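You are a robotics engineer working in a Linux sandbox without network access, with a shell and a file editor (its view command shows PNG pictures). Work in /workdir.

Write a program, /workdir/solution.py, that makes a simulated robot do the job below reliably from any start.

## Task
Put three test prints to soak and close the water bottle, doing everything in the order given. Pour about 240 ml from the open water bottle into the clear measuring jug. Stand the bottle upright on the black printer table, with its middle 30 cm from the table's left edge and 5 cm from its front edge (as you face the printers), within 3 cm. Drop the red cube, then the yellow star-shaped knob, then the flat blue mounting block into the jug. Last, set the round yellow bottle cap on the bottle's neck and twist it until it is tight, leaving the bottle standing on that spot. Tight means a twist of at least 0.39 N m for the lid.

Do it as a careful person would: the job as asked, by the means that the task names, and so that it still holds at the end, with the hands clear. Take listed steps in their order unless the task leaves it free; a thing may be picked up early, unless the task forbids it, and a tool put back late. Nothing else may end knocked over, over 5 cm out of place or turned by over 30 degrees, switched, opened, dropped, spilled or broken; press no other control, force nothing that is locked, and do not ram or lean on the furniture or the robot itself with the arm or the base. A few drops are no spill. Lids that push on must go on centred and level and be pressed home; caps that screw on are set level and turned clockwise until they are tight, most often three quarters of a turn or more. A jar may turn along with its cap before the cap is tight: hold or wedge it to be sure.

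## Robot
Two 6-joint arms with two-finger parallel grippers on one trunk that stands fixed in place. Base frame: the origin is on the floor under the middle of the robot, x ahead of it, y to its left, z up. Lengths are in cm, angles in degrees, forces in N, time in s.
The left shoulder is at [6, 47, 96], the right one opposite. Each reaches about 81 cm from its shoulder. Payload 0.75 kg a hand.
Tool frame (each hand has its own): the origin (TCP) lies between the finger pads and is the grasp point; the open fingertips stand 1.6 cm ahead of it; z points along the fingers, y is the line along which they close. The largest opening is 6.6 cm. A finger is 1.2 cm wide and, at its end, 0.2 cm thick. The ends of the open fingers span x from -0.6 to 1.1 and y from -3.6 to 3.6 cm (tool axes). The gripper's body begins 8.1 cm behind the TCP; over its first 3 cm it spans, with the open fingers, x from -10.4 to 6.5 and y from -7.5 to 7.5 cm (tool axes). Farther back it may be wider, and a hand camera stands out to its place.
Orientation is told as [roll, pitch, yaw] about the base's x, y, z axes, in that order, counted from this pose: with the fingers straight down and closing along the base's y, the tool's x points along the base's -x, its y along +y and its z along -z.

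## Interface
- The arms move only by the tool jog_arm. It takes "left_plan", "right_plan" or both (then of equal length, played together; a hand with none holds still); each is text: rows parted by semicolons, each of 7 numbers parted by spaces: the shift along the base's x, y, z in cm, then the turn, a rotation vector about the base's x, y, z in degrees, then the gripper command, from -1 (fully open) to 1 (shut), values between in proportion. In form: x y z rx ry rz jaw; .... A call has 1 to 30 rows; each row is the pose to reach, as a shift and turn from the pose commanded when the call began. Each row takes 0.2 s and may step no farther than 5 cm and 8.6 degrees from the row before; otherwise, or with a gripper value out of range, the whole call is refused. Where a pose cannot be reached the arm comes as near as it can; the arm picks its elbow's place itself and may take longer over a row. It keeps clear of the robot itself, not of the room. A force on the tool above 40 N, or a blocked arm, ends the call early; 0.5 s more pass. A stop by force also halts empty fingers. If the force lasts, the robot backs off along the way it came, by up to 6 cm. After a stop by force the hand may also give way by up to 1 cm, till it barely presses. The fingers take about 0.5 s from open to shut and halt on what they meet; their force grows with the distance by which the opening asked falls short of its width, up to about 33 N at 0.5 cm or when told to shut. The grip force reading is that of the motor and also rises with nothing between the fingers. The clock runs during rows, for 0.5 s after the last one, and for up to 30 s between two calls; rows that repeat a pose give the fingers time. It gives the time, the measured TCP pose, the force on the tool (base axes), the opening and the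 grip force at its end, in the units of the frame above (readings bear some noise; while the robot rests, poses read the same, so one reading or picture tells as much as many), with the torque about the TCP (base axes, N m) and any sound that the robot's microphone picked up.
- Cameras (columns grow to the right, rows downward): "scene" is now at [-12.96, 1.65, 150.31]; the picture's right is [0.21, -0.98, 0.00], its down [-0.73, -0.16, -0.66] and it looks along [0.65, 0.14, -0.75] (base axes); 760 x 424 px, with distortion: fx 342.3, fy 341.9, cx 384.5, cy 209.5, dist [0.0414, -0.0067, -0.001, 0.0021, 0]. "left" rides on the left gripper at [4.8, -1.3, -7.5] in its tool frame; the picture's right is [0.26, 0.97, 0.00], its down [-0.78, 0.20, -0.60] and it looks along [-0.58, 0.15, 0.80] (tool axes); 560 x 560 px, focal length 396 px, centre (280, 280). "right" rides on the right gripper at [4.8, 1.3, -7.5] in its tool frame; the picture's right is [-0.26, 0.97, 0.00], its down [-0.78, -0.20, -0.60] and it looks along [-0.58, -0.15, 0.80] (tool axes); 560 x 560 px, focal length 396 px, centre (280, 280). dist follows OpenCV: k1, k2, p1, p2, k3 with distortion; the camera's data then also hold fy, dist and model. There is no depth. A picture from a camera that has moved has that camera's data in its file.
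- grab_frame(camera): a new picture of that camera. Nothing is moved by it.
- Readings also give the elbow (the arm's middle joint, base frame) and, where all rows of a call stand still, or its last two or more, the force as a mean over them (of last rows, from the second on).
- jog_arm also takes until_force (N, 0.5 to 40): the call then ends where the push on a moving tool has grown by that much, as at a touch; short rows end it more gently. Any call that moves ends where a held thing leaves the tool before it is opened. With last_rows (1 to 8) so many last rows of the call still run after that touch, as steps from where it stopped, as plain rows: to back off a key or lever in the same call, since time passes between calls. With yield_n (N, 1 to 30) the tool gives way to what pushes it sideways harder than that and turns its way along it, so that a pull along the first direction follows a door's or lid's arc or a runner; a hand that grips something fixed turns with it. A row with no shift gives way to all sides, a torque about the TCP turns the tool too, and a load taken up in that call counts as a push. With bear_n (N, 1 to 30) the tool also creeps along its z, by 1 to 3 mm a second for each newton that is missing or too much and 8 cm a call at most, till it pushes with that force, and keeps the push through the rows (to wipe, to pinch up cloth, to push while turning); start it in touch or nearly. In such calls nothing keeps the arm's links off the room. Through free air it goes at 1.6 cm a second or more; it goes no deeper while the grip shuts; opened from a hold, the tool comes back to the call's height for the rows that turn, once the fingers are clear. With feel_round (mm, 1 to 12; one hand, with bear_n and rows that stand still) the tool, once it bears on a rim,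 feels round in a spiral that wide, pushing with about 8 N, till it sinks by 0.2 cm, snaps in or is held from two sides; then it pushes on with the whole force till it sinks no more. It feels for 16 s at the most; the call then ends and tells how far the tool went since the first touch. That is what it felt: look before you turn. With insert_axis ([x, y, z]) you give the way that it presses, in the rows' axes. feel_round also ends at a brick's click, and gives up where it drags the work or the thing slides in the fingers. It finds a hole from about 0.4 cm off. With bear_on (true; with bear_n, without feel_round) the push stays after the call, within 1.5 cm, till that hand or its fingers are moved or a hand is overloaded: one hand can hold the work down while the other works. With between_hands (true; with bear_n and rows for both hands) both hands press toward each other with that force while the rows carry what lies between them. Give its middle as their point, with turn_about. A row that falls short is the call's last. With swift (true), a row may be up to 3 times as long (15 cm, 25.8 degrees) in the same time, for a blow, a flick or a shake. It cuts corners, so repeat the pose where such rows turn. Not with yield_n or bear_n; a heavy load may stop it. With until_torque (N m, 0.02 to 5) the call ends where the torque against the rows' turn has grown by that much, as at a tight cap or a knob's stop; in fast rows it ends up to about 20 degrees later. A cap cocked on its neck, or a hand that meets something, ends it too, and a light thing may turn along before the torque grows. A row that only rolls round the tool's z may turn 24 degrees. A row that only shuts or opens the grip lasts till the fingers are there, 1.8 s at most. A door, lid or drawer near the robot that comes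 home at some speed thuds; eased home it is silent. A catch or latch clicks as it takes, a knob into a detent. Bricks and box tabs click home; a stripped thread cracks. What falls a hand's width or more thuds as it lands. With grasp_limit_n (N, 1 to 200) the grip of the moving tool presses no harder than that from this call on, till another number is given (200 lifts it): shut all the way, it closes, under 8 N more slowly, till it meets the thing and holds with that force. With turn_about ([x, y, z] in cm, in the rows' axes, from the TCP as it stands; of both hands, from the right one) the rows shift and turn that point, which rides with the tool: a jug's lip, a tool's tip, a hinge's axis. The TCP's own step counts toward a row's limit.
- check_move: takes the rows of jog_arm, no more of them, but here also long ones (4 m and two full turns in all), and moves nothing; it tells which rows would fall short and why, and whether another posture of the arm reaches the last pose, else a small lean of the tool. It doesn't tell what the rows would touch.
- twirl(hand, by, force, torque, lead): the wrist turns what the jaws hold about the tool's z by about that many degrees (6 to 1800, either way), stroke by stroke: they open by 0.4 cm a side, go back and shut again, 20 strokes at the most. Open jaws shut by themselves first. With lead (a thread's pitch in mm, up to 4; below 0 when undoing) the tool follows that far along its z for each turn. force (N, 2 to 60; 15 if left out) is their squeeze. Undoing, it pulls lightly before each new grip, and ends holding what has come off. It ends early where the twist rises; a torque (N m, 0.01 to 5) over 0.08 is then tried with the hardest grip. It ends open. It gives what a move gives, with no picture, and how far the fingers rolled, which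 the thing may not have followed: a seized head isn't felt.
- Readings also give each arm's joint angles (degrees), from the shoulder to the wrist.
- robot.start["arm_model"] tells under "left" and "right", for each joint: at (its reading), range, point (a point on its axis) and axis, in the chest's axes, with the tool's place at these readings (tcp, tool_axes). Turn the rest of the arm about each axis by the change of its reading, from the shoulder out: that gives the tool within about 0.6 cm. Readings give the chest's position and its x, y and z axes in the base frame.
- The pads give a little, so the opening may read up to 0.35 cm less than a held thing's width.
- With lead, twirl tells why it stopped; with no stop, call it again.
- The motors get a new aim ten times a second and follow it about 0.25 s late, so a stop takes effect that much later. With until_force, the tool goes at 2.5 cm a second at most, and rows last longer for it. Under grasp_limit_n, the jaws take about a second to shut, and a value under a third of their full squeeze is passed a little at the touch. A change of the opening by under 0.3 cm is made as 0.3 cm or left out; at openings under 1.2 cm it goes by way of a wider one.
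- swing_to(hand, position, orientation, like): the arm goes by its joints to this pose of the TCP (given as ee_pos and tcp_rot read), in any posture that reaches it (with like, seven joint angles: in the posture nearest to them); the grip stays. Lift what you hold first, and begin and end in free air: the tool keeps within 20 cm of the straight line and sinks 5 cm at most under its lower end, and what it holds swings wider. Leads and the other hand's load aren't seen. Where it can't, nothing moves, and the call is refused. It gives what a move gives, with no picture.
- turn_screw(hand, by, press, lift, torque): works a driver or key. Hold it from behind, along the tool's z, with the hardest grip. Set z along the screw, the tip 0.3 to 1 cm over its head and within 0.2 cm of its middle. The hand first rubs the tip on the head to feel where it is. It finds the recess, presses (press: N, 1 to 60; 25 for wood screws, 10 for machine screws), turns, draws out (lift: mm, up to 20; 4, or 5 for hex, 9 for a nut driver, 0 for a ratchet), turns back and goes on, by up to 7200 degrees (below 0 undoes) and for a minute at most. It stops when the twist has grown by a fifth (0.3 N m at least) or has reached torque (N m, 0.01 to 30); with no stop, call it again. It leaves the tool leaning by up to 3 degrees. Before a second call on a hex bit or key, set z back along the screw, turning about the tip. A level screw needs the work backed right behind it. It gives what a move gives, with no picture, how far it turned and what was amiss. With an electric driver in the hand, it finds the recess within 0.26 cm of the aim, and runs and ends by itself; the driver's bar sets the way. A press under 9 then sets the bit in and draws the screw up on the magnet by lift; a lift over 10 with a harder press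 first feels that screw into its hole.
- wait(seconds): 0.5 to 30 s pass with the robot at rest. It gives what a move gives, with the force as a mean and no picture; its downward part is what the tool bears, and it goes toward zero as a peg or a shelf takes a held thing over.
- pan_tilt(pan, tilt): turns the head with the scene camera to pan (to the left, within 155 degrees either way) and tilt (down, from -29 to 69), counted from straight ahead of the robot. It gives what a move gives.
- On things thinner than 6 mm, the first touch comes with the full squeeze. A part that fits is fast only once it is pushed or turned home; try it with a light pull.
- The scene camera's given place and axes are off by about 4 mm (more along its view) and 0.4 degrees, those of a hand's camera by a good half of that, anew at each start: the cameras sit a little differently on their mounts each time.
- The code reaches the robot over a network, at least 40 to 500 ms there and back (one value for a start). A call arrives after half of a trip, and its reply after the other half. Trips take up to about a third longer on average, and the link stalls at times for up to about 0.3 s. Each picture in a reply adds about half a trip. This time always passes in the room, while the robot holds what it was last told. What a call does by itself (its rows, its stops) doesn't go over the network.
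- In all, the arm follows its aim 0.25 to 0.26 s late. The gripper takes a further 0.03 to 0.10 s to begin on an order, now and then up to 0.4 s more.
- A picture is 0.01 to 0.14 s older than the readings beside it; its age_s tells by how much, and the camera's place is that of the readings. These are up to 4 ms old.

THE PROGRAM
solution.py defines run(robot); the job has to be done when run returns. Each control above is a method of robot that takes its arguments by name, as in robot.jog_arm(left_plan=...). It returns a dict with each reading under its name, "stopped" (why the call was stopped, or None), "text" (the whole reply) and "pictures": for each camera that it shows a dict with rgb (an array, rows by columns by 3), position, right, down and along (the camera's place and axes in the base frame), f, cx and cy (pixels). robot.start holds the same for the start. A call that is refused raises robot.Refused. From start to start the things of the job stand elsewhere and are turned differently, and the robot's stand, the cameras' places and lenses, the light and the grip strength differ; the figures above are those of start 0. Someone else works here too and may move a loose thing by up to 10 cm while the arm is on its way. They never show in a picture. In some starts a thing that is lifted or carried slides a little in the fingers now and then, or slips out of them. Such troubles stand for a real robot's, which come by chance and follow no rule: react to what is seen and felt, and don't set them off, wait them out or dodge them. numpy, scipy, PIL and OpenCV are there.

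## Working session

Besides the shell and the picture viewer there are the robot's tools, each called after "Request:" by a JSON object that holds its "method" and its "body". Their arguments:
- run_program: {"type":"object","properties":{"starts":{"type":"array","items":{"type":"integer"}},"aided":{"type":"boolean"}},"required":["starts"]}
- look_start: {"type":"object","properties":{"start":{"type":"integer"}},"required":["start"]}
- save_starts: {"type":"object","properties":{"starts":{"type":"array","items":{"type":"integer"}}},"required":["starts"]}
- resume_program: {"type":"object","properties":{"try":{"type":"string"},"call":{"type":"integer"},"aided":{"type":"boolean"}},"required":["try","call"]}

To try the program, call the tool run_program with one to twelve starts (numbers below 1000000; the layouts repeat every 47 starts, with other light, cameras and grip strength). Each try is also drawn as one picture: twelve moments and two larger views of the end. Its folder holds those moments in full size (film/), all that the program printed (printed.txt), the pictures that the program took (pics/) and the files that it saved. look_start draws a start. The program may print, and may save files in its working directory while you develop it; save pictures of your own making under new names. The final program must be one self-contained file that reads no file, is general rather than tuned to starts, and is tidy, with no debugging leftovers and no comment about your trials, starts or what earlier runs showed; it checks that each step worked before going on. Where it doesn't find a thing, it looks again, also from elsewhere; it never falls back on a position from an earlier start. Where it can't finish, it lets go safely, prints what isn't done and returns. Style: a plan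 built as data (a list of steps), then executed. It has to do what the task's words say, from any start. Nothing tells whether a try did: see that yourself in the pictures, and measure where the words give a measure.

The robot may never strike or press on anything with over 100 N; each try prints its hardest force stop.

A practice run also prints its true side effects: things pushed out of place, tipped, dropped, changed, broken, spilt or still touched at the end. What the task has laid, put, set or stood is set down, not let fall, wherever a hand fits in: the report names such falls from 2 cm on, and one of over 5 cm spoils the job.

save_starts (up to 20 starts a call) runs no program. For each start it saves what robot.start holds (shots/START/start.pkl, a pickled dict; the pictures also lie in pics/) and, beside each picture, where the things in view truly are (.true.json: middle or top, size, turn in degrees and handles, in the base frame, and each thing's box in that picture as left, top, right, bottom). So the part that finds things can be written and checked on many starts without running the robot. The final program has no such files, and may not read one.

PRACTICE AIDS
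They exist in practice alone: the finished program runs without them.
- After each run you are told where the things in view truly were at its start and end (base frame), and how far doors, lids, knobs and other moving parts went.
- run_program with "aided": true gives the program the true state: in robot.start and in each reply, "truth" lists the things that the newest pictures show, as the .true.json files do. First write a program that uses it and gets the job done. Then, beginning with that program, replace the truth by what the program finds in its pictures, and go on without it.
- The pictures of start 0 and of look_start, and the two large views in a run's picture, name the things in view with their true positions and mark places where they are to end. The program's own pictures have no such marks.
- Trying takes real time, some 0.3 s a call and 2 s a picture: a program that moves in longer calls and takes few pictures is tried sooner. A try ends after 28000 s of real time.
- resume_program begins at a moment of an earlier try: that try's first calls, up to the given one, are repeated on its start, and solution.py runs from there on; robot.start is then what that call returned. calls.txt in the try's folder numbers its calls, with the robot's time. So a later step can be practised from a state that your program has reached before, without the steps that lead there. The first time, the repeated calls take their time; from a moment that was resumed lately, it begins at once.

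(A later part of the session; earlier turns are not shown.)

```bash
cd /workdir; cat src/g_job.py src/h_pour.py
```

```text
# ---------------------------------------------------------------- the job

# Hand poses (x, y, z, heading, dip, roll) from which the table is surveyed, and where the hands wait.
SURVEY = {
    "left": [(40, 28, 106, -100, 40, 140), (40, 2, 106, -60, 60, -150), (28, 24, 108, -70, 30, -120),
             (38, 30, 104, 10, 100, 100), (40, 22, 106, 30, 120, 100), (30, 14, 106, -60, 80, 0),
             (14, 2, 106, 20, 70, 40), (18, 16, 108, 10, 40, 120)],
    "right": [(38, -30, 106, 100, 30, 100), (40, -28, 104, 90, 70, -70), (36, -18, 104, 40, 110, -40),
              (32, 2, 110, 80, 60, 150), (30, -8, 106, 70, 80, 20), (16, -2, 108, -20, 30, -130),
              (18, -24, 106, 20, 40, -120), (24, -30, 104, -20, 60, -120)]}
PARKED = {"left": (20, 36, 112, -30, 80, 0), "right": (20, -36, 112, 30, 80, 0)}
UNSURVEYED = [Box((20, -100, 0), (200, 100, 99)), Box((62, -100, 0), (200, 100, 200)), Box((-50, -100, 0), (20, 100, 90))]

Way = namedtuple("Way", "number joints room cost")


class Workplace:
    """Moving about and looking."""

    def __init__(self, robot):
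        self.robot, self.room, self.scene = robot, None, None
        self.placed, self.doubts = [], []
        self.arms = {hand: Arm(robot, hand) for hand in HANDS}
        self.left, self.right = self.arms["left"], self.arms["right"]

    def other(self, arm):
        return self.right if arm is self.left else self.left

    def obstacles(self, arm, *without):
        other = self.other(arm)
        return (self.room.obstacles(*without) if self.room else UNSURVEYED) + [Balls(*arm_balls(other, other.joints, other.opening))]

    def go(self, arm, joints):
        """Takes a free way to a posture, slowly where it is narrow."""
        obstacles = self.obstacles(arm)
        path = free_way(arm, joints, obstacles)
        room = ndimage.minimum_filter1d(clearance(arm, path, obstacles, arm.opening), 5)
        arm.follow(path, np.clip(0.7 * room, 1, 4), 7)

    def go_to_pose(self, arm, pose):
        self.go(arm, arm.chain.inverse(np.array(pose[:3]), tool_axes(*pose[3:]), 1))

    def park(self, arm):
        self.go_to_pose(arm, PARKED[arm.name])

    def back_out(self, arm, distance=5.0):
        """Draws the hand straight out from among the things, in the direction with the most room."""
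        tcp, axes = arm.pose
        ways = [arm.line(tcp + distance * unit(share * UP - (1 - share) * axes[:, 2]), axes) for share in (0.1, 0.3, 0.5, 0.7, 1)]
        ways = [way for way in ways if way is not None]
        rooms = [np.minimum(clearance(arm, way, self.obstacles(arm), arm.opening), 2) for way in ways]
        if ways:
            arm.follow(ways[np.argmax([3 * room.min() + room.mean() for room in rooms])], 0.8)

    def best_way(self, arm, places, turns, cost, handled=(), opening=MAX_OPENING, least=0.4, plenty=2.0, bends=(1, -1)):
        """Of many ways (axis 0), each a short list of poses (axis 1), the cheapest that the arm can go."""
        joints = np.concatenate([arm.chain.inverse(places, turns, bent) for bent in bends])
        opening = np.tile(np.broadcast_to(opening, cost.shape), len(bends))
        travel = np.abs(joints[:, 0] - arm.joints).max(1) / 100 + (joints[:, 0, 4] * arm.bent < 0)
        cost = np.tile(cost, len(bends)) + travel + 3.0 * ~arm.workable(joints, 15).all(1)
        smooth = np.abs(np.diff(joints, axis=1, prepend=joints[:, :1])).max((1, 2)) < 70
        ways = np.flatnonzero(arm.workable(joints, 7).all(1) & smooth)
        obstacles, handled, best = self.obstacles(arm, *handled), self.room.bodies(handled), Way(0, None, 0.0, np.inf)
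        for batch in np.array_split(ways[np.argsort(cost[ways])], len(ways) // 100 + 1):
            if not len(batch) or cost[batch[0]] > best.cost:
                break
            room = clearance(arm, joints[batch], obstacles, opening[batch, None], handled).min(1)
            total = np.where(room > least, cost[batch] + 10 * np.maximum(plenty - room, 0) + 30 * np.maximum(0.4 - room, 0), np.inf)
            if total.min() < best.cost:
                at = total.argmin()
                best = Way(batch[at] % len(places), joints[batch[at]], room[at], total[at])
        if best.joints is None:
            raise Trouble(f"the {arm.name} hand has no room")
        return best

    def aim_camera(self, arm, points, eyes, cost):
        """Moves the hand's camera to one of these places, so that it sees the points past the fingers."""
        which, roll, raised = grid(np.arange(len(eyes)), np.arange(0, 360, 15), [-20, -12, -4])
        sight = unit(points.mean(0) - eyes[which])
        turns = tool_axes(heading_of(sight), -np.degrees(np.arcsin(sight[:, 2])), roll) @ about(0, raised) @ arm.mount[1].T
        places = eyes[which] - turns @ arm.mount[0]
        hidden = 1 - arm.window.sees(arm.window.project((points - places[:, None]) @ turns)).mean(1)
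        way = self.best_way(arm, places[:, None], turns[:, None], cost[which] + 30 * hidden, least=1.5, plenty=3)
        self.go(arm, way.joints[0])
        arm.rest(1.0)

    def look(self, camera):
        """A view in which the arms and what they hold are marked as hidden."""
        if camera == "scene":
            view = View(camera, self.robot.grab_frame(camera=camera)["pictures"][camera])
            view.place, view.axes = self.scene or view.told
        else:
            view = self.arms[camera].look()
        for arm in self.arms.values():
            centres, radii = arm_balls(arm, arm.joints, arm.opening)
            shown = len(arm.load) if arm.name == camera else None
            view.cover_balls(centres[:shown], radii[:shown])
        log("view", view)
        return view

    def tour(self, arms):
        """Views of the table from all round."""
        views = []
        for arm in arms:
            arm.grip(MAX_OPENING)
            for pose in SURVEY[arm.name]:
                joints = arm.chain.inverse(np.array(pose[:3]), tool_axes(*pose[3:]), 1)
                if self.room is None or clearance(arm, joints, self.obstacles(arm), MAX_OPENING) > 2:
                    self.go(arm, joints)
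                    arm.rest()
                    views.append(self.look(arm.name))
            self.park(arm)
        return views

    def search(self, name, views):
        return OUTLINES[name].search(views, (self.room.spot(0, 58)[:2], self.room.spot(26, 0)[:2]), self.room.corner[2])

    def find_things(self, views):
        held = [arm.held.name for arm in self.arms.values() if arm.held]
        for name in OUTLINES:
            if name not in held + self.placed:
                found = self.search(name, views)
                log("found", name, found)
                self.room.things.pop(name, None)
                if found.quality > RECOGNISED[name]:
                    self.room.things[name] = found[:2]
                elif name in PRINTS and "jug" in self.room.things and floats(name, views, self.place_of("jug")):
                    self.placed.append(name)

    def place_of(self, name):
        if name not in self.room.things:
            raise Trouble(f"the {name} is not found")
        return self.room.things[name][0]

    def check_places(self, *names):
        """Makes sure that these things are where they were. One that is merely not recognised is doubted only once."""
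        views = [self.look(camera) for camera in ("scene", *HANDS)]
        for name in names:
            outline, foot = OUTLINES[name], self.place_of(name)
            fits = [outline.fit([view], foot) for view in views if outline.parts[0].share_seen(view, foot) > 0.7]
            log("check", name, [np.array([norm(fit.foot - foot), fit.quality]) for fit in fits])
            if any(fit.quality > RECOGNISED[name] and norm(fit.foot - foot) < 1.4 for fit in fits):
                continue
            found = self.search(name, views)
            log("   search", name, found.foot - foot, found.quality)
            elsewhere = found.quality > 1.5 * RECOGNISED[name] and norm(found.foot - foot) > 1.4
            if (elsewhere or fits) and not any(norm(foot - place) < 0.7 and kind >= elsewhere for place, kind in self.doubts):
                self.doubts.append((foot, elsewhere))
                raise Trouble(f"the {name} is not seen where it was")

    def survey(self):
        """Calibrates the arms on the table's pattern, and finds the table and the things."""
        for arm in self.arms.values():
            arm.learn_mount(self.robot.start)
            self.park(arm)
        self.robot.pan_tilt(pan=0, tilt=50)
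        views = [self.look("scene"), *self.tour(self.arms.values())]
        points = calibrate(self.arms, views)
        self.scene = views[0].place, views[0].axes
        self.room = Room(*find_corner(views, np.median(points[:, 2])))
        log("corner", self.room.corner, self.room.heading)
        self.find_things(views[1:])
        for name in OUTLINES:
            self.place_of(name)
# ---------------------------------------------------------------- the bottle

GRIP_HEIGHT = 9.3
CARRY_HEIGHT = 16.5
EASY_REACH = 50.0
FIRM, HARDEST = 25, 200


def around(foot, radius, heights):
    """Points on rings around an upright axis."""
    heading, height = grid(np.arange(0, 360, 30), heights)
    return foot + radius * level(heading) + height[:, None] * UP


class Pouring(Workplace):
    """Taking the bottle, pouring from it and standing it."""

    def __init__(self, robot):
        super().__init__(robot)
        self.fills = []

    def reach_around_bottle(self, arm, natural, bends, lift=0.0):
        """Comes up to the bottle's shoulder and slides the open fingers down around its body."""
        foot = self.place_of("bottle")
        heading, dip = grid(natural + np.arange(-80, 81, 5), [8, 14])
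        steps = np.array([(-7, 17.5), (0.5, 17), (0.5, 13), (0.5, GRIP_HEIGHT), (0.5, GRIP_HEIGHT + lift)])
        places = foot + steps[:, :1] * level(heading)[:, None] + steps[:, 1:] * UP
        turns = np.repeat(tool_axes(heading, dip)[:, None], len(steps), 1)
        way = self.best_way(arm, places, turns, dip / 4 + np.abs(heading - natural) / 15, ["bottle"], bends=bends)
        places, axes, across = places[way.number], turns[way.number, 0], level(heading[way.number] + 90)
        arm.grip(MAX_OPENING)
        self.go(arm, way.joints[0])
        arm.rest()
        seen = OUTLINES["bottle"].fit([self.look(arm.name)], foot)
        log("bottle", heading[way.number], dip[way.number], way.room, seen.foot - foot, seen.quality)
        if seen.quality < RECOGNISED["bottle"] or norm(seen.foot - foot) > 1.2:
            raise Trouble("the bottle is not where it was")
        self.check_places("jug")
        shift = across * (across @ (seen.foot - foot))
        arm.reach(places[1] + shift, axes, within=0.15)
        arm.reach(places[3] + shift, axes, 1.0)
        self.room.things["bottle"] = foot + shift, 0.0

    def grip_bottle(self, arm, force):
        arm.grip(0, force)
        if arm.opening < 4.5:
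            raise Trouble("the fingers missed the bottle")

    def leave_bottle(self, arm):
        """Opens the fingers and slides them up to the neck before they draw back."""
        arm.grip(MAX_OPENING)
        tcp, axes = arm.pose
        arm.reach(tcp + 8 * UP, axes, 1.0)
        self.back_out(arm, 7)
        self.park(arm)

    def take_bottle(self):
        arm = self.right
        if not arm.held:
            self.reach_around_bottle(arm, 20, (-1,), CARRY_HEIGHT)
            self.grip_bottle(arm, FIRM)
            arm.held = HeldBottle(arm, self.room.things.pop("bottle")[0])
        self.carry_bottle()

    def carry_bottle(self):
        """Brings the held bottle upright and higher than the jug."""
        arm, bottle = self.right, self.right.held
        tcp, axes = arm.pose
        upright = bottle.upright(heading_of(axes[:, 2]))
        rise = self.room.corner[2] + CARRY_HEIGHT - (tcp + upright @ bottle.foot)[2]
        arm.reach(tcp + rise * UP, axes, 1.5)
        arm.reach(tcp + rise * UP, upright, 1.5, 4)
        self.check_bottle()

    def check_bottle(self):
        arm = self.right
        if not arm.held.update(arm.look_at_fingers()):
            log("label not recognised")
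        if arm.opening < 4:
            raise Trouble("the bottle has slipped out")

    def pouring_poses(self, heading, height, tilts):
        """Poses that tip the bottle to the hand's left until its mouth is over the jug."""
        bottle, left = self.right.held, level(heading + 90)
        turns = bottle.upright(heading)[..., None, :, :] @ about(2, -np.append(tilts, 88))
        mouth = self.place_of("jug") + np.multiply.outer(height, UP) - 1.0 * left
        away = 8 * ramp(tilts, 66, 10)[:, None] * UP - 2 * ramp(tilts, 60, 0)[:, None] * left[..., None, :]
        return (mouth - turns[..., -1, :, :] @ bottle.mouth)[..., None, :] + away, turns[..., :-1, :, :]

    def watch_jug(self):
        foot = self.place_of("jug")
        heading, distance, height = grid(np.arange(80, 200, 10), [21, 24], [6.5, 8])
        eyes = foot + distance[:, None] * level(heading) + height[:, None] * UP
        self.aim_camera(self.left, around(foot, 5.5, [0, 2, 4, 6, 14.5]), eyes, np.abs(heading - 125) / 15 + height + distance / 3)

    def tip_bottle(self, amount, empty):
        """Tips the bottle further, step by step, while the left camera follows the water in the jug.

        Each level that is read tells how much the bottle held at first. Without a picture of the empty jug
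        the tilt alone decides."""
        arm, goal = self.right, 80.0
        for _ in range(10):
            arm.roll(arm.held.tilt(arm.pose[1]) - goal, 0.3 if self.fills else 0.6)
            arm.rest(5)
            self.check_bottle()
            tilt = arm.held.tilt(arm.pose[1])
            kept = np.interp(tilt, TILTS, KEPT)
            seen = water_in_jug(empty, self.look("left"), self.place_of("jug")) if empty else 0
            if seen > 25 and seen + kept < KEPT[0] + 50:
                self.fills.append(seen + kept)
            fill = np.median(self.fills[-3:]) if self.fills else 0
            missing = amount - max(0, kept and np.clip(seen + kept, fill - 10, fill + 10) - kept if seen > 25 else fill - kept)
            log("tilt", np.array([goal, tilt, seen, missing]), np.array(self.fills), arm.pose[0] + arm.pose[1] @ arm.held.mouth - self.place_of("jug"))
            if missing < 6 or tilt > 99:
                break
            goal = min(tilt + 4, 100, np.interp(missing * (0.8 if missing > 45 else 1) - kept, -KEPT, TILTS))
        arm.roll(tilt - 66, 4)
        return amount - missing

    def pour(self, amount):
        arm = self.right
        self.watch_jug()
        self.take_bottle()
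        self.check_places("jug")
        heading, height = grid(np.arange(-50, 71, 5), [18.5, 19.3, 20.1, 21])
        places, turns = self.pouring_poses(heading, height, np.array([0, 25, 50, 66, 82, 98]))
        way = self.best_way(arm, places, turns, np.abs(heading - 10) / 15 + 2 * height, opening=arm.opening,
                            least=0.5, plenty=1.0, bends=(arm.bent,))
        heading, height = heading[way.number], height[way.number]
        log("pour", heading, height, way.room)
        arm.reach(places[way.number, 0], turns[way.number, 0], 1.5, 4)
        self.check_places("jug")
        path = arm.track(*self.pouring_poses(heading, height, np.arange(1, 67)), arm.joints)
        if path is None:
            raise Trouble("the bottle cannot be tipped here")
        arm.follow(path, 1.5, 4)
        self.check_bottle()
        arm.reach(*(pose[0] for pose in self.pouring_poses(heading, height, np.array([68]))), 0.5, 1, within=0.4)
        self.check_places("jug")
        empty = None if self.fills else self.look("left")
        poured = self.tip_bottle(amount, empty)
        arm.follow(path[::-1], 1.5, 4)
        log("poured", poured, empty and water_in_jug(empty, self.look("left"), self.place_of("jug")))
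        if poured < 0.9 * amount:
            raise Trouble("too little water is in the jug")
        self.park(self.left)

    def stand_bottle(self):
        """Stands the bottle on its spot, unless it is there; a little off it where that makes the next steps easier."""
        arm, spot = self.right, self.room.spot(*BOTTLE_SPOT)
        if not arm.held and norm(self.place_of("bottle") - spot) < 2.4:
            return self.check_places("bottle")
        self.take_bottle()
        self.check_places(*self.room.things)
        bottle = arm.held
        heading, aside, out = grid(np.arange(-40, 91, 5), np.arange(0, 360, 45), [0, 0.8, 1.6])
        feet, turns = spot + out[:, None] * level(aside), bottle.upright(heading)
        places = (feet - turns @ bottle.foot)[:, None] + np.array([CARRY_HEIGHT, 8, 0])[:, None] * UP
        cost = np.abs(heading - 20) / 15 + 6 * out + 9 * np.maximum(norm((feet - arm.chain.shoulder)[:, :2]) - EASY_REACH, 0)
        if "cube" in self.room.things:
            cost += 9 * np.maximum(15 - norm(feet - self.place_of("cube")), 0)
        way = self.best_way(arm, places, np.repeat(turns[:, None], 3, 1), cost, ["table"], plenty=1.2, bends=(arm.bent,))
        places, foot, heading = places[way.number], feet[way.number], heading[way.number]
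        arm.reach(places[0], turns[way.number], 1.5, 4)
        self.check_bottle()
        axes = bottle.upright(heading)
        arm.reach(foot - axes @ bottle.foot + 1.5 * UP, axes, 1.5, within=0.3)
        self.check_bottle()
        axes = bottle.upright(heading)
        arm.reach(foot - axes @ bottle.foot - 0.5 * UP, axes, 0.3, 1)
        arm.rest()
        tcp, axes = arm.pose
        log("stood", heading, way.room, tcp + axes @ bottle.foot - spot, bottle.tilt(axes), arm.force)
        arm.held, self.room.things["bottle"] = None, (np.append((tcp + axes @ bottle.foot)[:2], spot[2]), 0.0)
        self.leave_bottle(arm)
        self.check_places("bottle")
```

```bash
cd /workdir; cat src/i_pick.py src/j_cap.py src/k_run.py
```

```text
# ---------------------------------------------------------------- small things

# A part to pinch a thing by: its size (length and width, or diameter alone), the height of the pinch, the height
# of the surface that the fingertips stay above, how far off its middle it may be taken, and what speaks against it.
Part = namedtuple("Part", "size height floor slack cost")
PARTS = {"cube": [Part((3, 3), 2.0, 0.2, 0.7, 0), Part((3, 3), 2.6, 1.0, 0.7, 2)],
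         "knob": [Part((1.9,), 2.2, 1.2, 0, 0), Part((4.8,), 0.85, 0, 0, 1)],
         "mount": [Part((5, 4.05), 0.85, 0, 0.7, 0)],
         "cap": [Part((3.2,), 0.85, 0, 0, 0)]}
TIP_GAP = 0.25

# How the hand comes to a part: the direction in which the fingers close, counted from the part's own heading, their
# dip and sideways lean, their play around it, and how far off its middle they are, across and along that direction.
Pinch = namedtuple("Pinch", "closing dip lean play across along")
Pick = namedtuple("Pick", "cost arm part pinch joints")


def pinch_opening(part, pinch):
    width = part.size[0] if len(part.size) == 1 else np.abs(level(pinch.closing)[..., :2]) @ part.size
    return np.minimum(width + np.abs(pinch.lean) / 30 + pinch.play + 2 * np.abs(pinch.along), MAX_OPENING)


def pinch_poses(part, pinch, foot, heading):
    """Poses from which the hand looks at a thing, comes down over it, and pinches it."""
    closing, dip, lean, _, across, along = (np.asarray(value, float) for value in pinch)
    axes, ahead = tool_axes(heading + closing - 90, dip), level(heading + closing - 90)
    beyond = (part.height - part.floor - TIP_GAP - 0.6 * np.abs(np.cos(np.radians(dip)))) / np.sin(np.radians(dip))
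    back = np.array([2.5, 0, 0]) + 1.6 - np.minimum(beyond, 1.6)[..., None]
    steps = np.array([3.0, 1.5, 0])[:, None] * UP - back[..., None] * axes[..., None, :, 2]
    leaning = turn(ahead * lean[..., None])
    height = part.height + np.abs(np.sin(np.radians(lean))) * pinch_opening(part, pinch) / 2
    middle = foot + height[..., None] * UP + across[..., None] * ahead + along[..., None] * level(heading + closing)
    return middle[..., None, :] + steps @ leaning.mT, np.repeat((leaning @ axes)[..., None, :, :], 3, -3)


class Picking(Pouring):
    """Picking up the small things, setting them aside and dropping them into the jug."""

    def best_pinch(self, arm, name, part, pinches):
        """The best of these pinches (rows) for a part of a thing."""
        pinch = Pinch(*np.transpose(pinches))
        opening, askew = pinch_opening(part, pinch), np.abs(wrap(pinch.closing, 90)) * (len(part.size) > 1)
        cost = (part.cost + askew / 8 + np.abs(pinch.lean) / 3 + np.abs(pinch.dip - 90) / 20 + 5 * (1.8 - pinch.play)
                + 4 * np.abs(pinch.across) + 3 * np.abs(pinch.along))
        poses = pinch_poses(part, pinch, self.place_of(name), self.room.things[name][1])
        way = self.best_way(arm, *poses, cost, [name, "table"], opening, least=-1.0, plenty=1.5)
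        return Pick(way.cost, arm, part, Pinch(*pinches[way.number]), way.joints)

    def plan_pick(self, name, arms, lean=20):
        """The best way to pinch a thing: a rough search, then ever finer ones around its result."""
        self.place_of(name)
        picks, chance = [], np.random.default_rng(0)
        rough = np.transpose(grid(np.arange(0, 360, 15), np.arange(20, 161, 10), np.unique([-lean, 0, lean]) / 2, 1.4, 0, 0))
        for arm, part in product(arms, PARTS[name]):
            with suppress(Trouble):
                pick = self.best_pinch(arm, name, part, rough)
                limits = np.array([[-90, 15, -lean, 1.0, -part.slack, -part.slack], [450, 165, lean, 1.8, part.slack, part.slack]])
                for spread in (1, 1, 0.5, 0.25):
                    changes = chance.normal(size=(600, 6)) * [12, 9, 8, 0.4, 0.5, 0.5] * (chance.random((600, 6)) < 0.6)
                    pick = self.best_pinch(arm, name, part, np.vstack([pick.pinch, np.clip(pick.pinch + spread * changes, *limits)]))
                picks.append(pick)
        if not picks:
            raise Trouble(f"no hand fits around the {name}")
        return min(picks, key=lambda pick: pick.cost)

    def pick_up(self, name, pick):
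        arm, (expected, heading) = pick.arm, self.room.things[name]
        arm.grip(pinch_opening(pick.part, pick.pinch))
        self.go(arm, pick.joints[0])
        arm.rest()
        seen = OUTLINES[name].fit([self.look(arm.name)], expected)
        log("pick", name, arm.name, np.array([pick.cost, wrap(heading + pick.pinch.closing - 90), *pick.pinch[1:]]), seen.foot - expected, round(seen.heading - heading), round(seen.quality, 2))
        if seen.quality < RECOGNISED[name] or norm(seen.foot - expected) > 0.8:
            raise Trouble(f"the {name} is not where it was")
        places, turns = pinch_poses(pick.part, pick.pinch, seen.foot, heading)
        arm.reach(places[1], turns[1], 0.8, within=0.2)
        arm.reach(places[2], turns[2], 0.4, within=0.15)
        log("   at", arm.pose[0] - places[2], arm.force)
        arm.grip(0, HARDEST)
        self.check_grip(arm, name)
        arm.held = Held(name, arm, seen.foot)
        del self.room.things[name]
        arm.reach(places[1], turns[1], 0.6)
        arm.reach(places[0], turns[0], 0.8)
        log("   opening", arm.opening)
        self.check_grip(arm, name)
        return arm

    def check_grip(self, arm, name):
        if arm.opening < 0.8:
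            raise Trouble(f"the {name} is not in the fingers")

    def holder(self, name):
        return next((arm for arm in self.arms.values() if arm.held and arm.held.name == name), None)

    def set_down(self, arm):
        """Sets a held thing down on the nearest free part of the table, if it can be, well away from the bottle's spot."""
        held, spot = arm.held, self.room.spot(*BOTTLE_SPOT)
        front, left, turned = grid(np.arange(2.5, 21, 1.5), np.arange(9, 54, 2), np.arange(-90, 91, 30))
        feet, axes = self.room.spot(front, left), about(2, turned) @ held.axes
        places = (feet - axes @ held.foot)[:, None] + np.array([5, 0])[:, None] * UP
        cost = norm(feet - spot) / 3 + np.abs(turned) / 60 + 20 * (left < BOTTLE_SPOT[1] + 15)
        way = self.best_way(arm, places, np.repeat(axes[:, None], 2, 1), cost, ["table"], arm.opening + 1.8,
                            plenty=1.2, bends=(arm.bent,))
        foot, place, axes = feet[way.number], places[way.number, 1], axes[way.number]
        self.go(arm, way.joints[0])
        arm.reach(place + UP, axes, 0.8, within=0.2)
        arm.reach(place - 0.3 * UP, axes, 0.3)
        arm.rest()
        log("down", front[way.number], left[way.number], arm.pose[0] - place, arm.force)
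        self.check_grip(arm, held.name)
        arm.grip(min(arm.opening + 1.8, MAX_OPENING))
        arm.held, self.room.things[held.name] = None, (foot, turned[way.number])
        arm.reach(place + 3 * UP - 2.5 * axes[:, 2], axes, 0.8)
        seen = OUTLINES[held.name].fit([self.look(arm.name)], foot)
        log("   lies", seen.foot - foot, seen.quality)
        if seen.quality < RECOGNISED[held.name]:
            raise Trouble(f"the {held.name} does not lie where it was put")
        self.room.things[held.name] = seen[:2]

    def drop_in_jug(self, name):
        if name in self.placed:
            return
        arm = self.holder(name) or self.pick_up(name, self.plan_pick(name, self.arms.values()))
        heading, dip, height, aside = grid(np.arange(0, 360, 15), np.arange(10, 171, 10), np.arange(10, 19.1, 1.5), [-1.5, 0, 1.5])
        axes = tool_axes(heading, dip)
        low = self.place_of("jug") + height[:, None] * UP + aside[:, None] * level(heading) - axes @ arm.load[0, :3]
        rise = np.maximum(JUG_HEIGHT + 4.5 - height, 1)[:, None, None] * np.array([1, 0.5, 0])[:, None]
        places = low[:, None] + rise * unit(UP - axes[:, None, :, 2]) / unit(UP - axes[:, None, :, 2])[..., 2:]
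        way = self.best_way(arm, places, np.repeat(axes[:, None], 3, 1), height + np.abs(aside), opening=arm.opening + 1,
                            least=0.6, plenty=1.2, bends=(arm.bent,))
        log("drop", heading[way.number], dip[way.number], height[way.number], aside[way.number], way.room)
        places, axes = places[way.number], axes[way.number]
        self.go(arm, way.joints[0])
        self.check_places("jug")
        arm.reach(places[2], axes, 1.0)
        self.check_grip(arm, name)
        arm.grip(arm.opening + 1)
        arm.held = None
        arm.rest()
        arm.reach(places[0], axes, 1.0)
        views = [self.look(arm.name)]
        self.park(arm)
        if not floats(name, views + [self.look("scene")], self.place_of("jug")):
            raise Trouble(f"the {name} is not seen in the jug")
        self.placed.append(name)
# ---------------------------------------------------------------- the cap

RING = Outline([Prism("pale yellow", circle(1.6), 19.6, 19.9)])
RIM, CAP_SEAT = 21.25, 20.55
CAP_IN_FINGERS = np.array([0, 0, 1.65])
WRIST_TRAVEL = 160

# The cap's way onto the neck: its tilt, how far short of the neck's axis and how far above the rim it is, cm a row.
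BESIDE_NECK = 28, 4.6, 2.0
HOOK_READY = 28, 0.9, 0.3
HOOKING = [((28, -0.3, 0.5), 0.2), ((0, -0.4, -0.5), 0.2), ((0, 0, -0.75), 0.2)]


class Capping(Picking):
    """Closing the bottle: the left hand steadies it, the right one works the cap."""

    def __init__(self, robot):
        super().__init__(robot)
        self.twisted = 0.0

    def upright_pinch(self):
        """The best way to take the cap from straight above, which screwing it on calls for."""
        return self.best_pinch(self.right, "cap", PARTS["cap"][0], np.transpose(grid(np.arange(0, 360, 10), 90, 0, 1.8, 0, 0)))

    def cap_is_clear(self):
        """Whether the cap can be taken from above while the bottle is on its spot."""
        try:
            return norm(self.place_of("cap") - self.room.spot(*BOTTLE_SPOT)) > 13 and self.upright_pinch().cost < 10
        except Trouble:
            return False

    def clear_cap(self):
        for _ in range(3):
            if self.cap_is_clear():
                break
            self.set_down(self.holder("cap") or self.pick_up("cap", self.plan_pick("cap", [self.right], lean=0)))
            self.park(self.right)

    def cap_pose(self, tilt, short, above):
        """A pose of the right hand with the cap at the neck, tilted in the arm's plane, the wrist wound back."""
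        arm, foot = self.right, self.place_of("bottle")
        outward = heading_of(foot - arm.chain.shoulder)
        axes = turn(-tilt * level(outward + 90)) @ tool_axes(outward + WRIST_TRAVEL, 90)
        cap = arm.held.foot if arm.held else CAP_IN_FINGERS
        return foot + (RIM + above) * UP - short * level(outward) - axes @ cap, axes

    def measure_cap(self, carried):
        """Finds the cap between the fingers. On the way it can only have sunk."""
        arm, held = self.right, self.right.held
        self.check_grip(arm, "cap")
        view = arm.look_at_fingers()
        view.place, view.axes = TOOL_DOWN @ view.place, TOOL_DOWN @ view.axes
        foot = TOOL_DOWN @ held.foot
        seen = OUTLINES["cap"].fit([view], foot, (0.2, 0.07, 0.03)).foot
        if carried:
            sight = seen - view.place
            seen = np.append(foot[:2], view.place[2] + sight[2] * (foot - view.place)[0] / sight[0])
        log("cap in hand", held.foot, TOOL_DOWN @ seen, view)
        held.foot = TOOL_DOWN @ seen * [1, 0, 1]

    def find_bottle_by(self, camera, outline, height):
        """Corrects the bottle's place by a look at its top. Returns whether that is seen."""
        view = self.look(camera) if camera == "scene" else self.right.look()
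        seen = outline.fit([view], self.place_of("bottle") + height * UP)
        log("top", seen.foot - height * UP - self.place_of("bottle"), seen.quality, view)
        if seen.quality > 0.25:
            self.room.things["bottle"] = seen.foot - height * UP, 0.0
        return seen.quality > 0.25

    def seat_cap(self):
        """Hooks the tilted cap over the neck, which centres it, then levels it and lets it go."""
        arm = self.right
        self.pick_up("cap", self.upright_pinch())
        self.measure_cap(carried=False)
        self.go(arm, arm.chain.inverse(*self.cap_pose(*BESIDE_NECK), 1))
        arm.rest()
        self.measure_cap(carried=True)
        if not self.find_bottle_by("right", RING, 0):
            raise Trouble("the bottle's neck is not seen")
        arm.reach(*self.cap_pose(*np.add(HOOK_READY, (0, 0.7, 0.7))), 0.5)
        arm.reach(*self.cap_pose(*HOOK_READY), 0.3, within=0.1)
        for pose, speed in HOOKING:
            arm.reach(*self.cap_pose(*pose), speed, 1.5)
            log("   hook", arm.pose[0] - self.cap_pose(*pose)[0], "T")
        self.check_grip(arm, "cap")
        arm.grip(5.5)
        arm.held, self.twisted = None, 0.0
        self.placed.append("cap")

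    def grip_seated_cap(self):
        arm = self.right
        arm.grip(5.5)
        above, axes = self.cap_pose(0, 0, 1.6)
        if norm(arm.pose[0] - above) < 4:
            arm.reach(above, arm.pose[1], 0.8)
        self.go(arm, arm.chain.inverse(above, axes, 1))
        arm.rest()
        if not self.find_bottle_by("right", OUTLINES["cap"], CAP_SEAT):
            self.placed.remove("cap")
            raise Trouble("the cap is not on the neck")
        arm.reach(*self.cap_pose(0, 0, CAP_SEAT - RIM), 0.5, within=0.12)
        arm.grip(0, HARDEST)
        self.check_grip(arm, "cap")
        arm.reach(arm.pose[0] - 0.4 * UP, arm.pose[1], 0.2)
        log("   gripped", arm.pose[0] - self.cap_pose(0, 0, CAP_SEAT - RIM)[0], arm.opening, "T")

    def twist_cap(self, most, spin, **options):
        """Turns the cap clockwise, as far as the wrist goes. Returns whether a stop that was asked for ended it."""
        arm, before = self.right, self.right.joints[5]
        stopped = arm.roll(min(most, WRIST_TRAVEL + 8 - before), spin, **options)
        self.twisted += arm.joints[5] - before
        log("   twisted", self.twisted, stopped, arm.torque[2], arm.opening, "T")
        return stopped

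    def tighten_cap(self):
        """Turns on in small steps. Returns whether the twist at the wrist came to be safely above what is asked."""
        twists = []
        while len(twists) < 12 and max(twists, default=0) < TIGHT + 0.22:
            self.twist_cap(4, 2)
            twists.append(self.right.torque[2])
        return max(twists) > TIGHT + 0.12

    def screw_cap(self):
        """Runs the cap down its thread and tightens it. A cap that jams early or never bites is taken off."""
        arm = self.right
        for _ in range(4):
            self.grip_seated_cap()
            if self.twist_cap(360, 5.5, until_torque=0.5 * TIGHT) or arm.torque[2] > 0.5 * TIGHT:
                if self.twisted < 150:
                    break
                if self.tighten_cap():
                    return
            elif self.twisted > 600:
                break
        else:
            raise Trouble("the cap is not tight yet")
        arm.roll(-WRIST_TRAVEL - 8 - arm.joints[5], 6)
        arm.held = Held("cap", arm, arm.pose[0] + arm.pose[1] @ CAP_IN_FINGERS)
        self.placed.remove("cap")
        arm.reach(arm.pose[0] + 4 * UP, arm.pose[1], 0.4)
        raise Trouble("the cap does not catch its thread")

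    def close_bottle(self):
        arm, steady = self.right, self.left
        if "cap" not in self.placed:
            self.clear_cap()
        self.stand_bottle()
        self.reach_around_bottle(steady, -45, (1, -1))
        if "cap" not in self.placed:
            self.seat_cap()
        self.grip_bottle(steady, HARDEST)
        self.screw_cap()
        arm.grip(MAX_OPENING)
        self.back_out(arm)
        self.park(arm)
        self.leave_bottle(steady)

    def leave_bottle_on_spot(self):
        if not self.right.held:
            self.find_bottle_by("scene", OUTLINES["cap"], CAP_SEAT)
        log("off spot", self.right.held or self.place_of("bottle") - self.room.spot(*BOTTLE_SPOT))
        self.stand_bottle()
# ---------------------------------------------------------------- the plan

class Job(Capping):
    """Carries out steps, and recovers from what goes wrong in them."""

    TRIES = 5

    def recover(self):
        """Frees the hands that hold nothing, and finds all things anew."""
        for arm in (self.right, self.left):
            arm.rest()
            if arm.held and arm.opening < 0.8:
                arm.held = None
            if self.holder("bottle") is arm:
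                self.carry_bottle()
                continue
            if not arm.held:
                arm.grip(min(arm.opening + 1.5, MAX_OPENING))
            self.back_out(arm, 7)
            if not arm.held:
                self.park(arm)
        self.find_things(self.tour([arm for arm in self.arms.values() if not arm.held]))

    def carry_out(self, step, arguments):
        """Returns whether the step was done."""
        for attempt in range(self.TRIES):
            try:
                if attempt and self.room:
                    self.recover()
                step(self, *arguments)
                return True
            except (Trouble, self.robot.Refused) as trouble:
                print("trouble:", trouble)
        return False

    def let_go(self):
        """Puts down what the hands hold and takes them away."""
        for arm in (self.right, self.left):
            with suppress(Trouble, self.robot.Refused):
                if self.holder("bottle") is arm:
                    self.stand_bottle()
                elif arm.held:
                    self.set_down(arm)
                arm.grip(MAX_OPENING)
                self.back_out(arm, 7)
                self.park(arm)


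PLAN = [
    ("find the table and the things", Job.survey, ()),
    ("make room around the bottle's spot", Job.clear_cap, ()),
    ("pour the water into the jug", Job.pour, (WATER,)),
    ("stand the bottle on its spot", Job.stand_bottle, ()),
    ("drop the red cube into the jug", Job.drop_in_jug, ("cube",)),
    ("drop the yellow knob into the jug", Job.drop_in_jug, ("knob",)),
    ("drop the blue mounting block into the jug", Job.drop_in_jug, ("mount",)),
    ("screw the cap on tight", Job.close_bottle, ()),
    ("leave the bottle on its spot", Job.leave_bottle_on_spot, ()),
]


def run(robot):
    job = Job(robot)
    for number, (words, step, arguments) in enumerate(PLAN):
        if not job.carry_out(step, arguments):
            job.let_go()
            print("not done:", "; ".join(words for words, _, _ in PLAN[number:]))
            return
        log("done", words, job)
    print("all steps are done")
```

```bash
cd /workdir; cat dev.py; cat e21.py e23.py; for s in 47 56; do echo "=== $s"; grep -v '^view\|^check\|^slid\|^floats' runs/040_start$s/o.txt | cut -c1-170 | head -120; done
```

```text
from sol import *
import pickle,os,time,sol,copy,traceback
np.set_printoptions(precision=2,suppress=True,linewidth=220)
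def fmt(x):
    if isinstance(x,(float,np.floating)):return f'{x:.2f}'
    if isinstance(x,(tuple,list)):return '('+' '.join(map(fmt,x))+')'
    return ' '.join(str(x).split()).replace('[ ','[')
def P(*a):print(*map(fmt,a),file=open('o.txt','a'))
NAMES={'bottle':'water bottle','jug':'measuring jug','cube':'printed cube','knob':'printed knob','mount':'printed mount','cap':'lid'}
CUR={'views':[],'rec':None}
class Rec:
    """records all calls"""
    def __init__(s,robot):s._r=robot;s.start=robot.start;s.Refused=robot.Refused;s.log=[('start',{},robot.start)];s.n=0;s.true={};CUR['rec']=s
    def __getattr__(s,n):
        if n.startswith('_'):raise AttributeError(n)
        def f(**k):
            r=getattr(s._r,n)(**k);s.n+=1;s.log.append((n,k,{a:b for a,b in r.items() if a!='pictures'}))
            if r.get('stopped'):P('STOP',s.n,n,r['stopped'][:120])
            if r.get('sound') or r.get('sounds'):P('SOUND',s.n,r.get('sound') or r.get('sounds'))
            for t in r.get('truth') or []:
                if 'centre' in t and t['name'] in NAMES.values():
                    o=s.true.get(t['name']);s.true[t['name']]=t
                    if o and min(o['centre'][2],t['centre'][2])>0 and abs(o['centre'][2]-t['centre'][2])<.3 and norm(np.array(o['centre'])-t['centre'])>.7 and t.get('foot_top_z',[99])[0]<76.3:P('MOVED',s.n,n,t['name'],o['centre'],t['centre'],t.get('tilt'))
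            return r
        return f
    def __reduce__(s):return (int,(s.n,))
    def save(s):pickle.dump(s.log,open('log.pkl','wb'));pickle.dump(CUR['views'],open('V.pkl','wb'))
def keep(job):pickle.dump(job,open(f'state{job.robot.n}.pkl','wb'))
def log(*a):
    R=CUR['rec']
    if R is None:return
    for x in a:
        if isinstance(x,View):
            v=copy.copy(x);v.maps={};v.features=None;v.n=R.n;v.true=dict(R.true);v.original=None;CUR['views'].append(v)
    if a[0]=='view':return
    if a[0]=='done':keep(a[2]);P('== done',a[1],'state',R.n,'t',max(x.time for x in a[2].arms.values()));return
    def T():
        if 'lid' not in R.true or 'water bottle' not in R.true:return ''
        a,b=R.true['lid'],R.true['water bottle']
        return np.array(a['centre'])-b['centre'],a['tilt'],b['tilt'],a['yaw'],b['yaw']
    P(R.n,*[T() if isinstance(x,str) and x=='T' else x for x in a if not isinstance(x,View)])
sol.print=P;sol.log=log
def restore(path,robot=None):
    job=pickle.load(open('/workdir/runs/'+path,'rb'))
    if hasattr(job,'finished'):job.placed=job.finished
    job.twisted=getattr(job,'twisted',0.);job.doubts=getattr(job,'doubts',[])
    if robot is not None:
        R=Rec(robot);R.n=job.robot;job.robot=R;R.start=pickle.load(open('/workdir/runs/'+path.split('/')[0]+'/log.pkl','rb'))[0][2]
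        R.log[0]=('start',{},R.start)
        for a in job.arms.values():a.robot=R
    return job
def full(robot):
    R=Rec(robot)
    try:sol.run(R)
    except Exception:P(traceback.format_exc()[-900:])
    finally:R.save()
def resume(robot,path,first,last=99):
    J=restore(path,robot)
    try:
        for words,step,args in PLAN[first:last]:
            if not J.carry_out(step,args):P('FAILED',words);J.let_go();break
            log('done',words,J)
    except Exception:P(traceback.format_exc()[-900:])
    finally:J.robot.save()
from dev import *
import sys
L=pickle.load(open(f'runs/{sys.argv[1]}/log.pkl','rb'))
h=sys.argv[2]
for i,(n,k,r) in enumerate(L):
    if len(sys.argv)>3 and i<int(sys.argv[3]):continue
    if h+'_ee_pos' in r and (n=='wait' or h in str(k)):print(i,n,{a:(b if 'plan' not in a else b.count(';')+1) for a,b in k.items() if a not in('position','orientation','hand')},r['time_s'],r[h+'_ee_pos'],r[h+'_joint angles'],r[h+'_width'],r[h+'_contact_force'],r.get('stopped') or '')
from dev import *
import sys
L=pickle.load(open(f'runs/{sys.argv[1]}/log.pkl','rb'))
for i,(n,k,r) in enumerate(L):
    for t in r.get('truth',[]) or []:
        if t['name']==sys.argv[2]:print(i,n,t['centre'],t['yaw'],t['tilt'])
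=== 47
57 support [239 63 478 838 357 565 609 592 659 843 231 623 538 623 669 682 589] [-0.49 -0.31 0.09 2.08 0.05 -1.04] [0.23 -0.09 0.14 -1.04 -1.58 4.59]
57 corner [29.7 19.7 75.99] 0.00
57 found bottle ([39.82 -2.23 75.99] 0.00 0.38)
57 found jug ([35.95 11.13 75.99] 34.25 0.69)
57 found cube ([35.8 2.25 75.99] 0.23 0.77)
57 found knob ([43.45 -10.55 75.99] 10.50 0.56)
57 found mount ([43.85 -18.3 75.99] 90.00 0.74)
57 found cap ([32.75 -4.35 75.99] 0.00 0.71)
== done find the table and the things state 57 t 99.00
61 pick cap right [2.26 27.04 58.07 0. 1.8 0. 0. ] [0.03 0.1 0. ] 0 0.97
67 at [0.01 0.14 0.02] [-1.3 3. 7.7]
70 opening 3.07
78 down 19.00 45 [0.17 -0.07 0.01] [-12.7 -8. 14. ]
81 lies [0.2 -0.07 0. ] 0.97
== done make room around the bottle's spot state 82 t 156.10
90 bottle 20 8 2.70 [-0.43 -0.11 0. ] 0.39
93 check jug ([0.1 0.44] [0.11 0.31])
101 slid [0.03 0.01 -0.75] 0.86
104 check jug ([0.08 0.43])
104 pour 10 20.10 1.60
108 check jug ([0.08 0.43])
110 slid [0.03 0.01 -0.75] 0.75
115 check jug ()
115 search jug [0. 0. 0.] 0.33
119 slid [0.03 0.01 -0.75] 0.76
120 tilt [80. 80.04 0. 240. ] [] [0.27 -1.1 21.51]
123 slid [0.03 0.01 -0.75] 0.76
124 tilt [84.04 83.46 66.87 173.13] [354.3] [0.12 -1.02 21.01]
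127 slid [0.03 0.01 -0.75] 0.78
128 tilt [87.46 87.57 160.11 79.89] [354.3 352.11] [-0.01 -0.96 20.33]
131 slid [0.03 0.01 -0.75] 0.78
132 tilt [90.38 90.53 217.66 22.34] [354.3 352.11 342.55] [-0.13 -1.03 19.8 ]
135 slid [0.03 0.01 -0.75] 0.78
136 tilt [91.59 91.24 237.11 2.89] [354.3 352.11 342.55 347.14] [-0.13 -1. 19.86]
139 poured 237.11 233.21
== done pour the water into the jug state 140 t 255.80
143 slid [0.04 -0. -0.5 ] 0.82
146 check jug ([0.01 0.41])
146 check cube ([0.07 0.79])
146 check knob ()
146 search knob [10.84 -16.74 0. ] 0.28
146 check mount ()
146 search mount [10.29 -16.36 0. ] 0.06
146 check cap ()
146 search cap [5.87 -1.44 0. ] 0.36
148 slid [0.04 -0. -0.5 ] 0.82
151 slid [0.03 0.01 -0.75] 0.84
153 stood 20 1.30 [0.23 -1.38 -0.04] 0.77 [-3. -6.6 12. ]
162 check bottle ([0.38 0.31])
== done stand the bottle on its spot state 162 t 284.70
166 pick cube right [16.66 29.89 51.31 -0.09 1.8 -0.7 0. ] [0.16 0.06 0. ] 90 0.92
170 at [0.14 0.01 0.08] [-4.7 -11.2 6. ]
173 opening 3.93
173 drop 30 50 14.50 0.00 1.60
177 check jug ()
177 search jug [-0.03 0.07 0. ] 0.52
184 floats cube [0. 0.24] 0.33
== done drop the red cube into the jug state 184 t 328.50
188 pick knob right [9.66 58.17 100.09 0.2 1.8 0. 0. ] [0. 0. 0.] 0 0.92
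193 at [0.02 0.01 0.01] [-18.5 -17.1 2.4]
196 opening 1.64
196 drop 90 60 13.00 0.00 1.53
200 check jug ([0.06 0.41])
207 floats knob [0. 0.1] 0.20
== done drop the yellow knob into the jug state 207 t 369.80
211 pick mount right [2.91 89.99 87.58 -0.01 1.8 0. -0.68] [0. 0.07 0. ] 0 0.99
215 at [0.01 -0.13 -0.11] [3.1 3. 4.7]
MOVED 216 jog_arm printed mount (44.00 -18.00 77.00) (44.60 -18.40 77.00) 1
218 opening 4.16
218 drop 75 60 14.50 0.00 1.43
223 check jug ()
223 search jug [-0.01 0. 0. ] 0.51
230 floats mount [0.09 0.01] 0.28
== done drop the blue mounting block into the jug state 230 t 409.70
233 check bottle ([0.26 0.36])
237 bottle -45 8 2.44 [-0.31 0.16 0. ] 0.51
240 check jug ([0.04 0.42])
248 pick cap right [0.75 10. 90. 0. 1.8 0. 0. ] [-0.04 0. 0. ] 0 0.93
252 at [0.05 0.01 0.09] [2.1 2.3 4.8]
255 opening 3.02
256 cap in hand [0.02 0. 1.86] [-0.09 -0.03 1.86]
260 cap in hand [-0.09 -0. 1.86] [-0.09 0. 1.92]
261 top [-0.1 0.11 0. ] 0.55
265 hook [-0.14 -0.16 -0.24] ([-0.4 -0.2 11.4] 28 0 83.00 -90.00)
266 hook [0.09 -0.02 -0.11] ([0.2 0.2 10.7] 2 2 80.00 -92.00)
267 hook [0.21 0.01 0.11] ([0.2 0.1 10.6] 2 1 81.00 -91.00)
274 top [-0.29 0.15 0. ] 0.86
281 gripped [0.06 0. -0.05] 2.98 ([0. 0.1 10.6] 0 0 81.00 -91.00)
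STOP 283 jog_arm stopped in row 21 (right hand): the torque grew by the amount asked; the commanded pose is now the measured one
283 twisted 271.70 True -0.23 2.98 ([0. 0. 10.3] 0 0 170.00 -91.00)
284 twisted 272.50 False 0.51 2.98 ([0. 0. 10.3] 0 0 169.00 -91.00)
285 twisted 276.32 False 0.63 2.98 ([0. 0. 10.3] 0 0 165.00 -92.00)
== done screw the cap on tight state 292 t 522.40
293 top [-1.18 0.04 0. ] 0.60
293 off spot [-1.42 -1.16 0. ]
296 check bottle ([0.89 0.49])
== done leave the bottle on its spot state 296 t 522.40
all steps are done
=== 56
57 support [300 145 766 973 483 726 958 585 947 808 471 819 845 862 651 703 587] [0.6 0.13 0.11 -2.71 0.66 -1.65] [-0.33 -0.2 -0.23 1.97 0.54 -0. ]
57 corner [24.9 25.3 76.03] 0.00
57 found bottle ([36.78 5.47 76.03] 0.00 0.38)
57 found jug ([31.01 17.32 76.03] 48.05 0.70)
57 found cube ([26.63 8.31 76.03] 45.84 0.77)
57 found knob ([39.68 -4.68 76.03] 4.97 0.64)
57 found mount ([38.98 -12.65 76.03] 90.24 0.82)
57 found cap ([27.86 1.3 76.03] 0.00 0.79)
== done find the table and the things state 57 t 101.00
61 pick cap right [1.32 74.96 78.35 0. 1.8 0. 0. ] [0. 0. 0.] 0 0.92
68 at [-0.07 -0.11 -0.05] [-4.7 -12.4 4.4]
71 opening 3.05
78 down 17.50 45 [0.29 0.19 0.02] [-0.6 0.6 9. ]
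81 lies [0.15 0.26 0. ] 0.83
== done make room around the bottle's spot state 82 t 160.70
90 bottle 35 8 2.27 [-0.36 -0.16 0. ] 0.34
93 check jug ([0.04 0.4 ])
103 slid [0.04 -0. -0.75] 0.79
106 check jug ([0.03 0.39])
106 pour 10 19.30 0.86
110 check jug ([0.05 0.39] [0.44 0.28])
112 slid [0.36 -0.15 -2.5 ] 0.57
117 check jug ()
117 search jug [0.11 -0.01 0. ] 0.26
121 slid [0.37 -0.15 -2.5 ] 0.56
122 tilt [80. 79.95 0. 240. ] [] [0.39 -0.93 20.07]
125 slid [0.36 -0.14 -2.75] 0.58
126 tilt [83.95 83.47 44.98 195.02] [332.06] [0.25 -0.88 19.3 ]
129 slid [0.37 -0.15 -2.5 ] 0.61
130 tilt [87.47 87.95 128.03 111.56] [332.06 311.25] [0.16 -0.9 18.36]
133 slid [0.37 -0.15 -2.5 ] 0.59
134 tilt [91.95 91.67 200.27 39.68] [332.06 311.25 301.19] [0.01 -0.88 17.69]
137 slid [0.37 -0.15 -2.5 ] 0.59
138 tilt [93.77 93.82 239.07 0.93] [332.06 311.25 301.19 299.32] [-0.12 -0.92 17.23]
141 poured 239.07 239.07
== done pour the water into the jug state 142 t 270.00
145 slid [0.45 -0.29 -3.25] 0.36
148 check jug ([0.04 0.37])
148 check cube ([0.11 0.64] [0.14 0.85])
148 check knob ()
148 search knob [10.34 -17.18 0. ] 0.22
148 check mount ()
148 search mount [11.03 -13.54 0. ] 0.10
148 check cap ()
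148 search cap [7.71 -1.86 0. ] 0.31
150 slid [0.44 -0.28 -3.25] 0.38
153 slid [0.45 -0.28 -3.5 ] 0.40
155 stood 20 1.19 [0.18 -1.52 -0.03] 0.81 [-3.1 -10.2 9.5]
164 check bottle ([0.34 0.31])
== done stand the bottle on its spot state 164 t 300.90
168 pick cube right [10.47 114.67 71.76 -17. 1.8 -0.12 0.01] [0.03 0.09 0. ] -1 0.99
174 at [0.06 0.03 0.12] [-3.8 -11.7 4.6]
MOVED 175 jog_arm printed cube (26.80 8.00 77.50) (27.50 7.90 77.80) 12
177 opening 2.92
177 drop 75 40 14.50 0.00 1.55
182 check jug ()
182 search jug [-0.02 -0.02 0. ] 0.57
189 floats cube [0. 0.28] 0.32
== done drop the red cube into the jug state 189 t 348.10
MOVED 191 jog_arm printed knob (39.70 -5.10 77.30) (45.50 -6.10 77.30) 0
MOVED 192 wait printed knob (45.50 -6.10 77.30) (46.80 -6.30 77.30) 0
193 pick knob right [4.5 -37.14 95.66 0.2 1.8 0. 0. ] [-0.09 -1.05 0. ] 10 0.02
trouble: the knob is not where it was
250 found bottle ([29.97 -6.23 76.03] 0.00 0.41)
250 found jug ([30.99 17.32 76.03] 48.65 0.73)
250 found knob ([46.57 -5.78 76.03] 6.88 0.71)
250 found mount ([38.98 -12.63 76.03] 90.00 0.81)
250 found cap ([42.51 -19.43 76.03] 0.00 0.80)
254 pick knob right [15.7 22.01 50.68 -0.24 1.8 0. 0. ] [0.11 -0.08 0. ] 0 0.83
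258 at [-0. -0.05 0.06] [-8.2 -10. 6.2]
261 opening 4.50
261 drop 45 50 14.50 0.00 1.31
STOP 262 jog_arm stopped in row 12 (right hand): the force on the tool passed its limit at 40 N (the readings are from after the stop); t
trouble: the right arm stopped: stopped in row 12 (right hand): the force on the tool passed its limit at 40 N (the readings are from after the stop); the commanded pose 
294 found bottle ([29.98 -6.24 76.03] 0.00 0.49)
294 found jug ([30.98 17.34 76.03] 48.26 0.79)
294 found mount ([38.99 -12.64 76.03] 90.85 0.74)
294 found cap ([26.92 5.03 76.03] 0.00 0.26)
294 drop 45 50 14.50 0.00 1.37
298 check jug ()
298 search jug [0.06 0.01 0. ] 0.66
305 floats knob [0. 0.03] 0.15
== done drop the yellow knob into the jug state 305 t 565.30
309 pick mount right [3.1 90.85 87.58 0.43 1.8 0. -0.7 ] [-0.07 0.07 0. ] -1 0.98
313 at [-0. -0.02 0.06] [3.9 4.1 4.6]
316 opening 3.98
316 drop 225 130 14.50 0.00 1.56
321 check jug ()
321 search jug [-0.01 0.06 0. ] 0.44
329 floats mount [0.17 0.07] 0.22
== done drop the blue mounting block into the jug state 329 t 608.70
trouble: the cap is not found
386 found bottle ([29.97 -6.26 76.03] 0.00 0.42)
386 found jug ([31.01 17.33 76.03] 48.21 0.73)
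386 found cap ([42.54 -19.45 76.03] 0.00 0.82)
389 check bottle ([0.31 0.34])
395 bottle -60 14 1.79 [-0.15 0.24 0. ] 0.55
398 check jug ()
398 search jug [15.61 -4.07 0. ] 0.13
406 pick cap right [0.69 20. 90. 0. 1.8 0. 0. ] [0. 0. 0.] 0 0.90
412 at [0.14 0.04 -0.04] [-4.6 -5.1 -3.5]
415 opening 3.05
416 cap in hand [0.31 -0. 1.91] [0.11 0.05 1.91]
420 cap in hand [0.11 0. 1.91] [0.11 0. 1.84]
421 top [0. 0.03 0. ] 0.64
425 hook [-0.03 -0.2 -0.1 ] ([-0.1 -0.2 11.6] 28 1 55.00 131.00)
MOVED 426 jog_arm water bottle (30.10 -6.50 86.70) (30.50 -5.60 86.70) 1
426 hook [0.37 0.54 -0.08] ([0.2 0. 10.6] 1 1 57.00 128.00)
MOVED 427 jog_arm water bottle (30.50 -5.60 86.70) (30.30 -6.30 86.70) 0
427 hook [0.17 0.19 0.16] ([0. 0. 10.6] 0 0 56.00 128.00)
434 top [0.23 0.3 0. ] 0.90
442 gripped [0.03 -0.09 0.1 ] 3.02 ([0. 0. 10.6] 0 0 58.00 130.00)
STOP 444 jog_arm stopped in row 19 (right hand): the torque grew by the amount asked; the commanded pose is now the measured one
444 twisted 257.77 True -0.41 3.00 ([0.1 -0.4 10.3] 3 3 164.00 129.00)
445 twisted 258.43 False 0.38 3.00 ([0. -0.5 10.3] 3 2 163.00 129.00)
446 twisted 262.29 False 0.52 2.99 ([0.1 -0.5 10.3] 3 3 161.00 129.00)
447 twisted 265.88 False 0.57 2.99 ([0.1 -0.5 10.3] 3 3 158.00 129.00)
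448 twisted 269.92 False 0.62 2.99 ([0.1 -0.5 10.3] 3 3 156.00 128.00)
== done screw the cap on tight state 457 t 836.50
458 top [-0.44 0.26 0. ] 0.61
```

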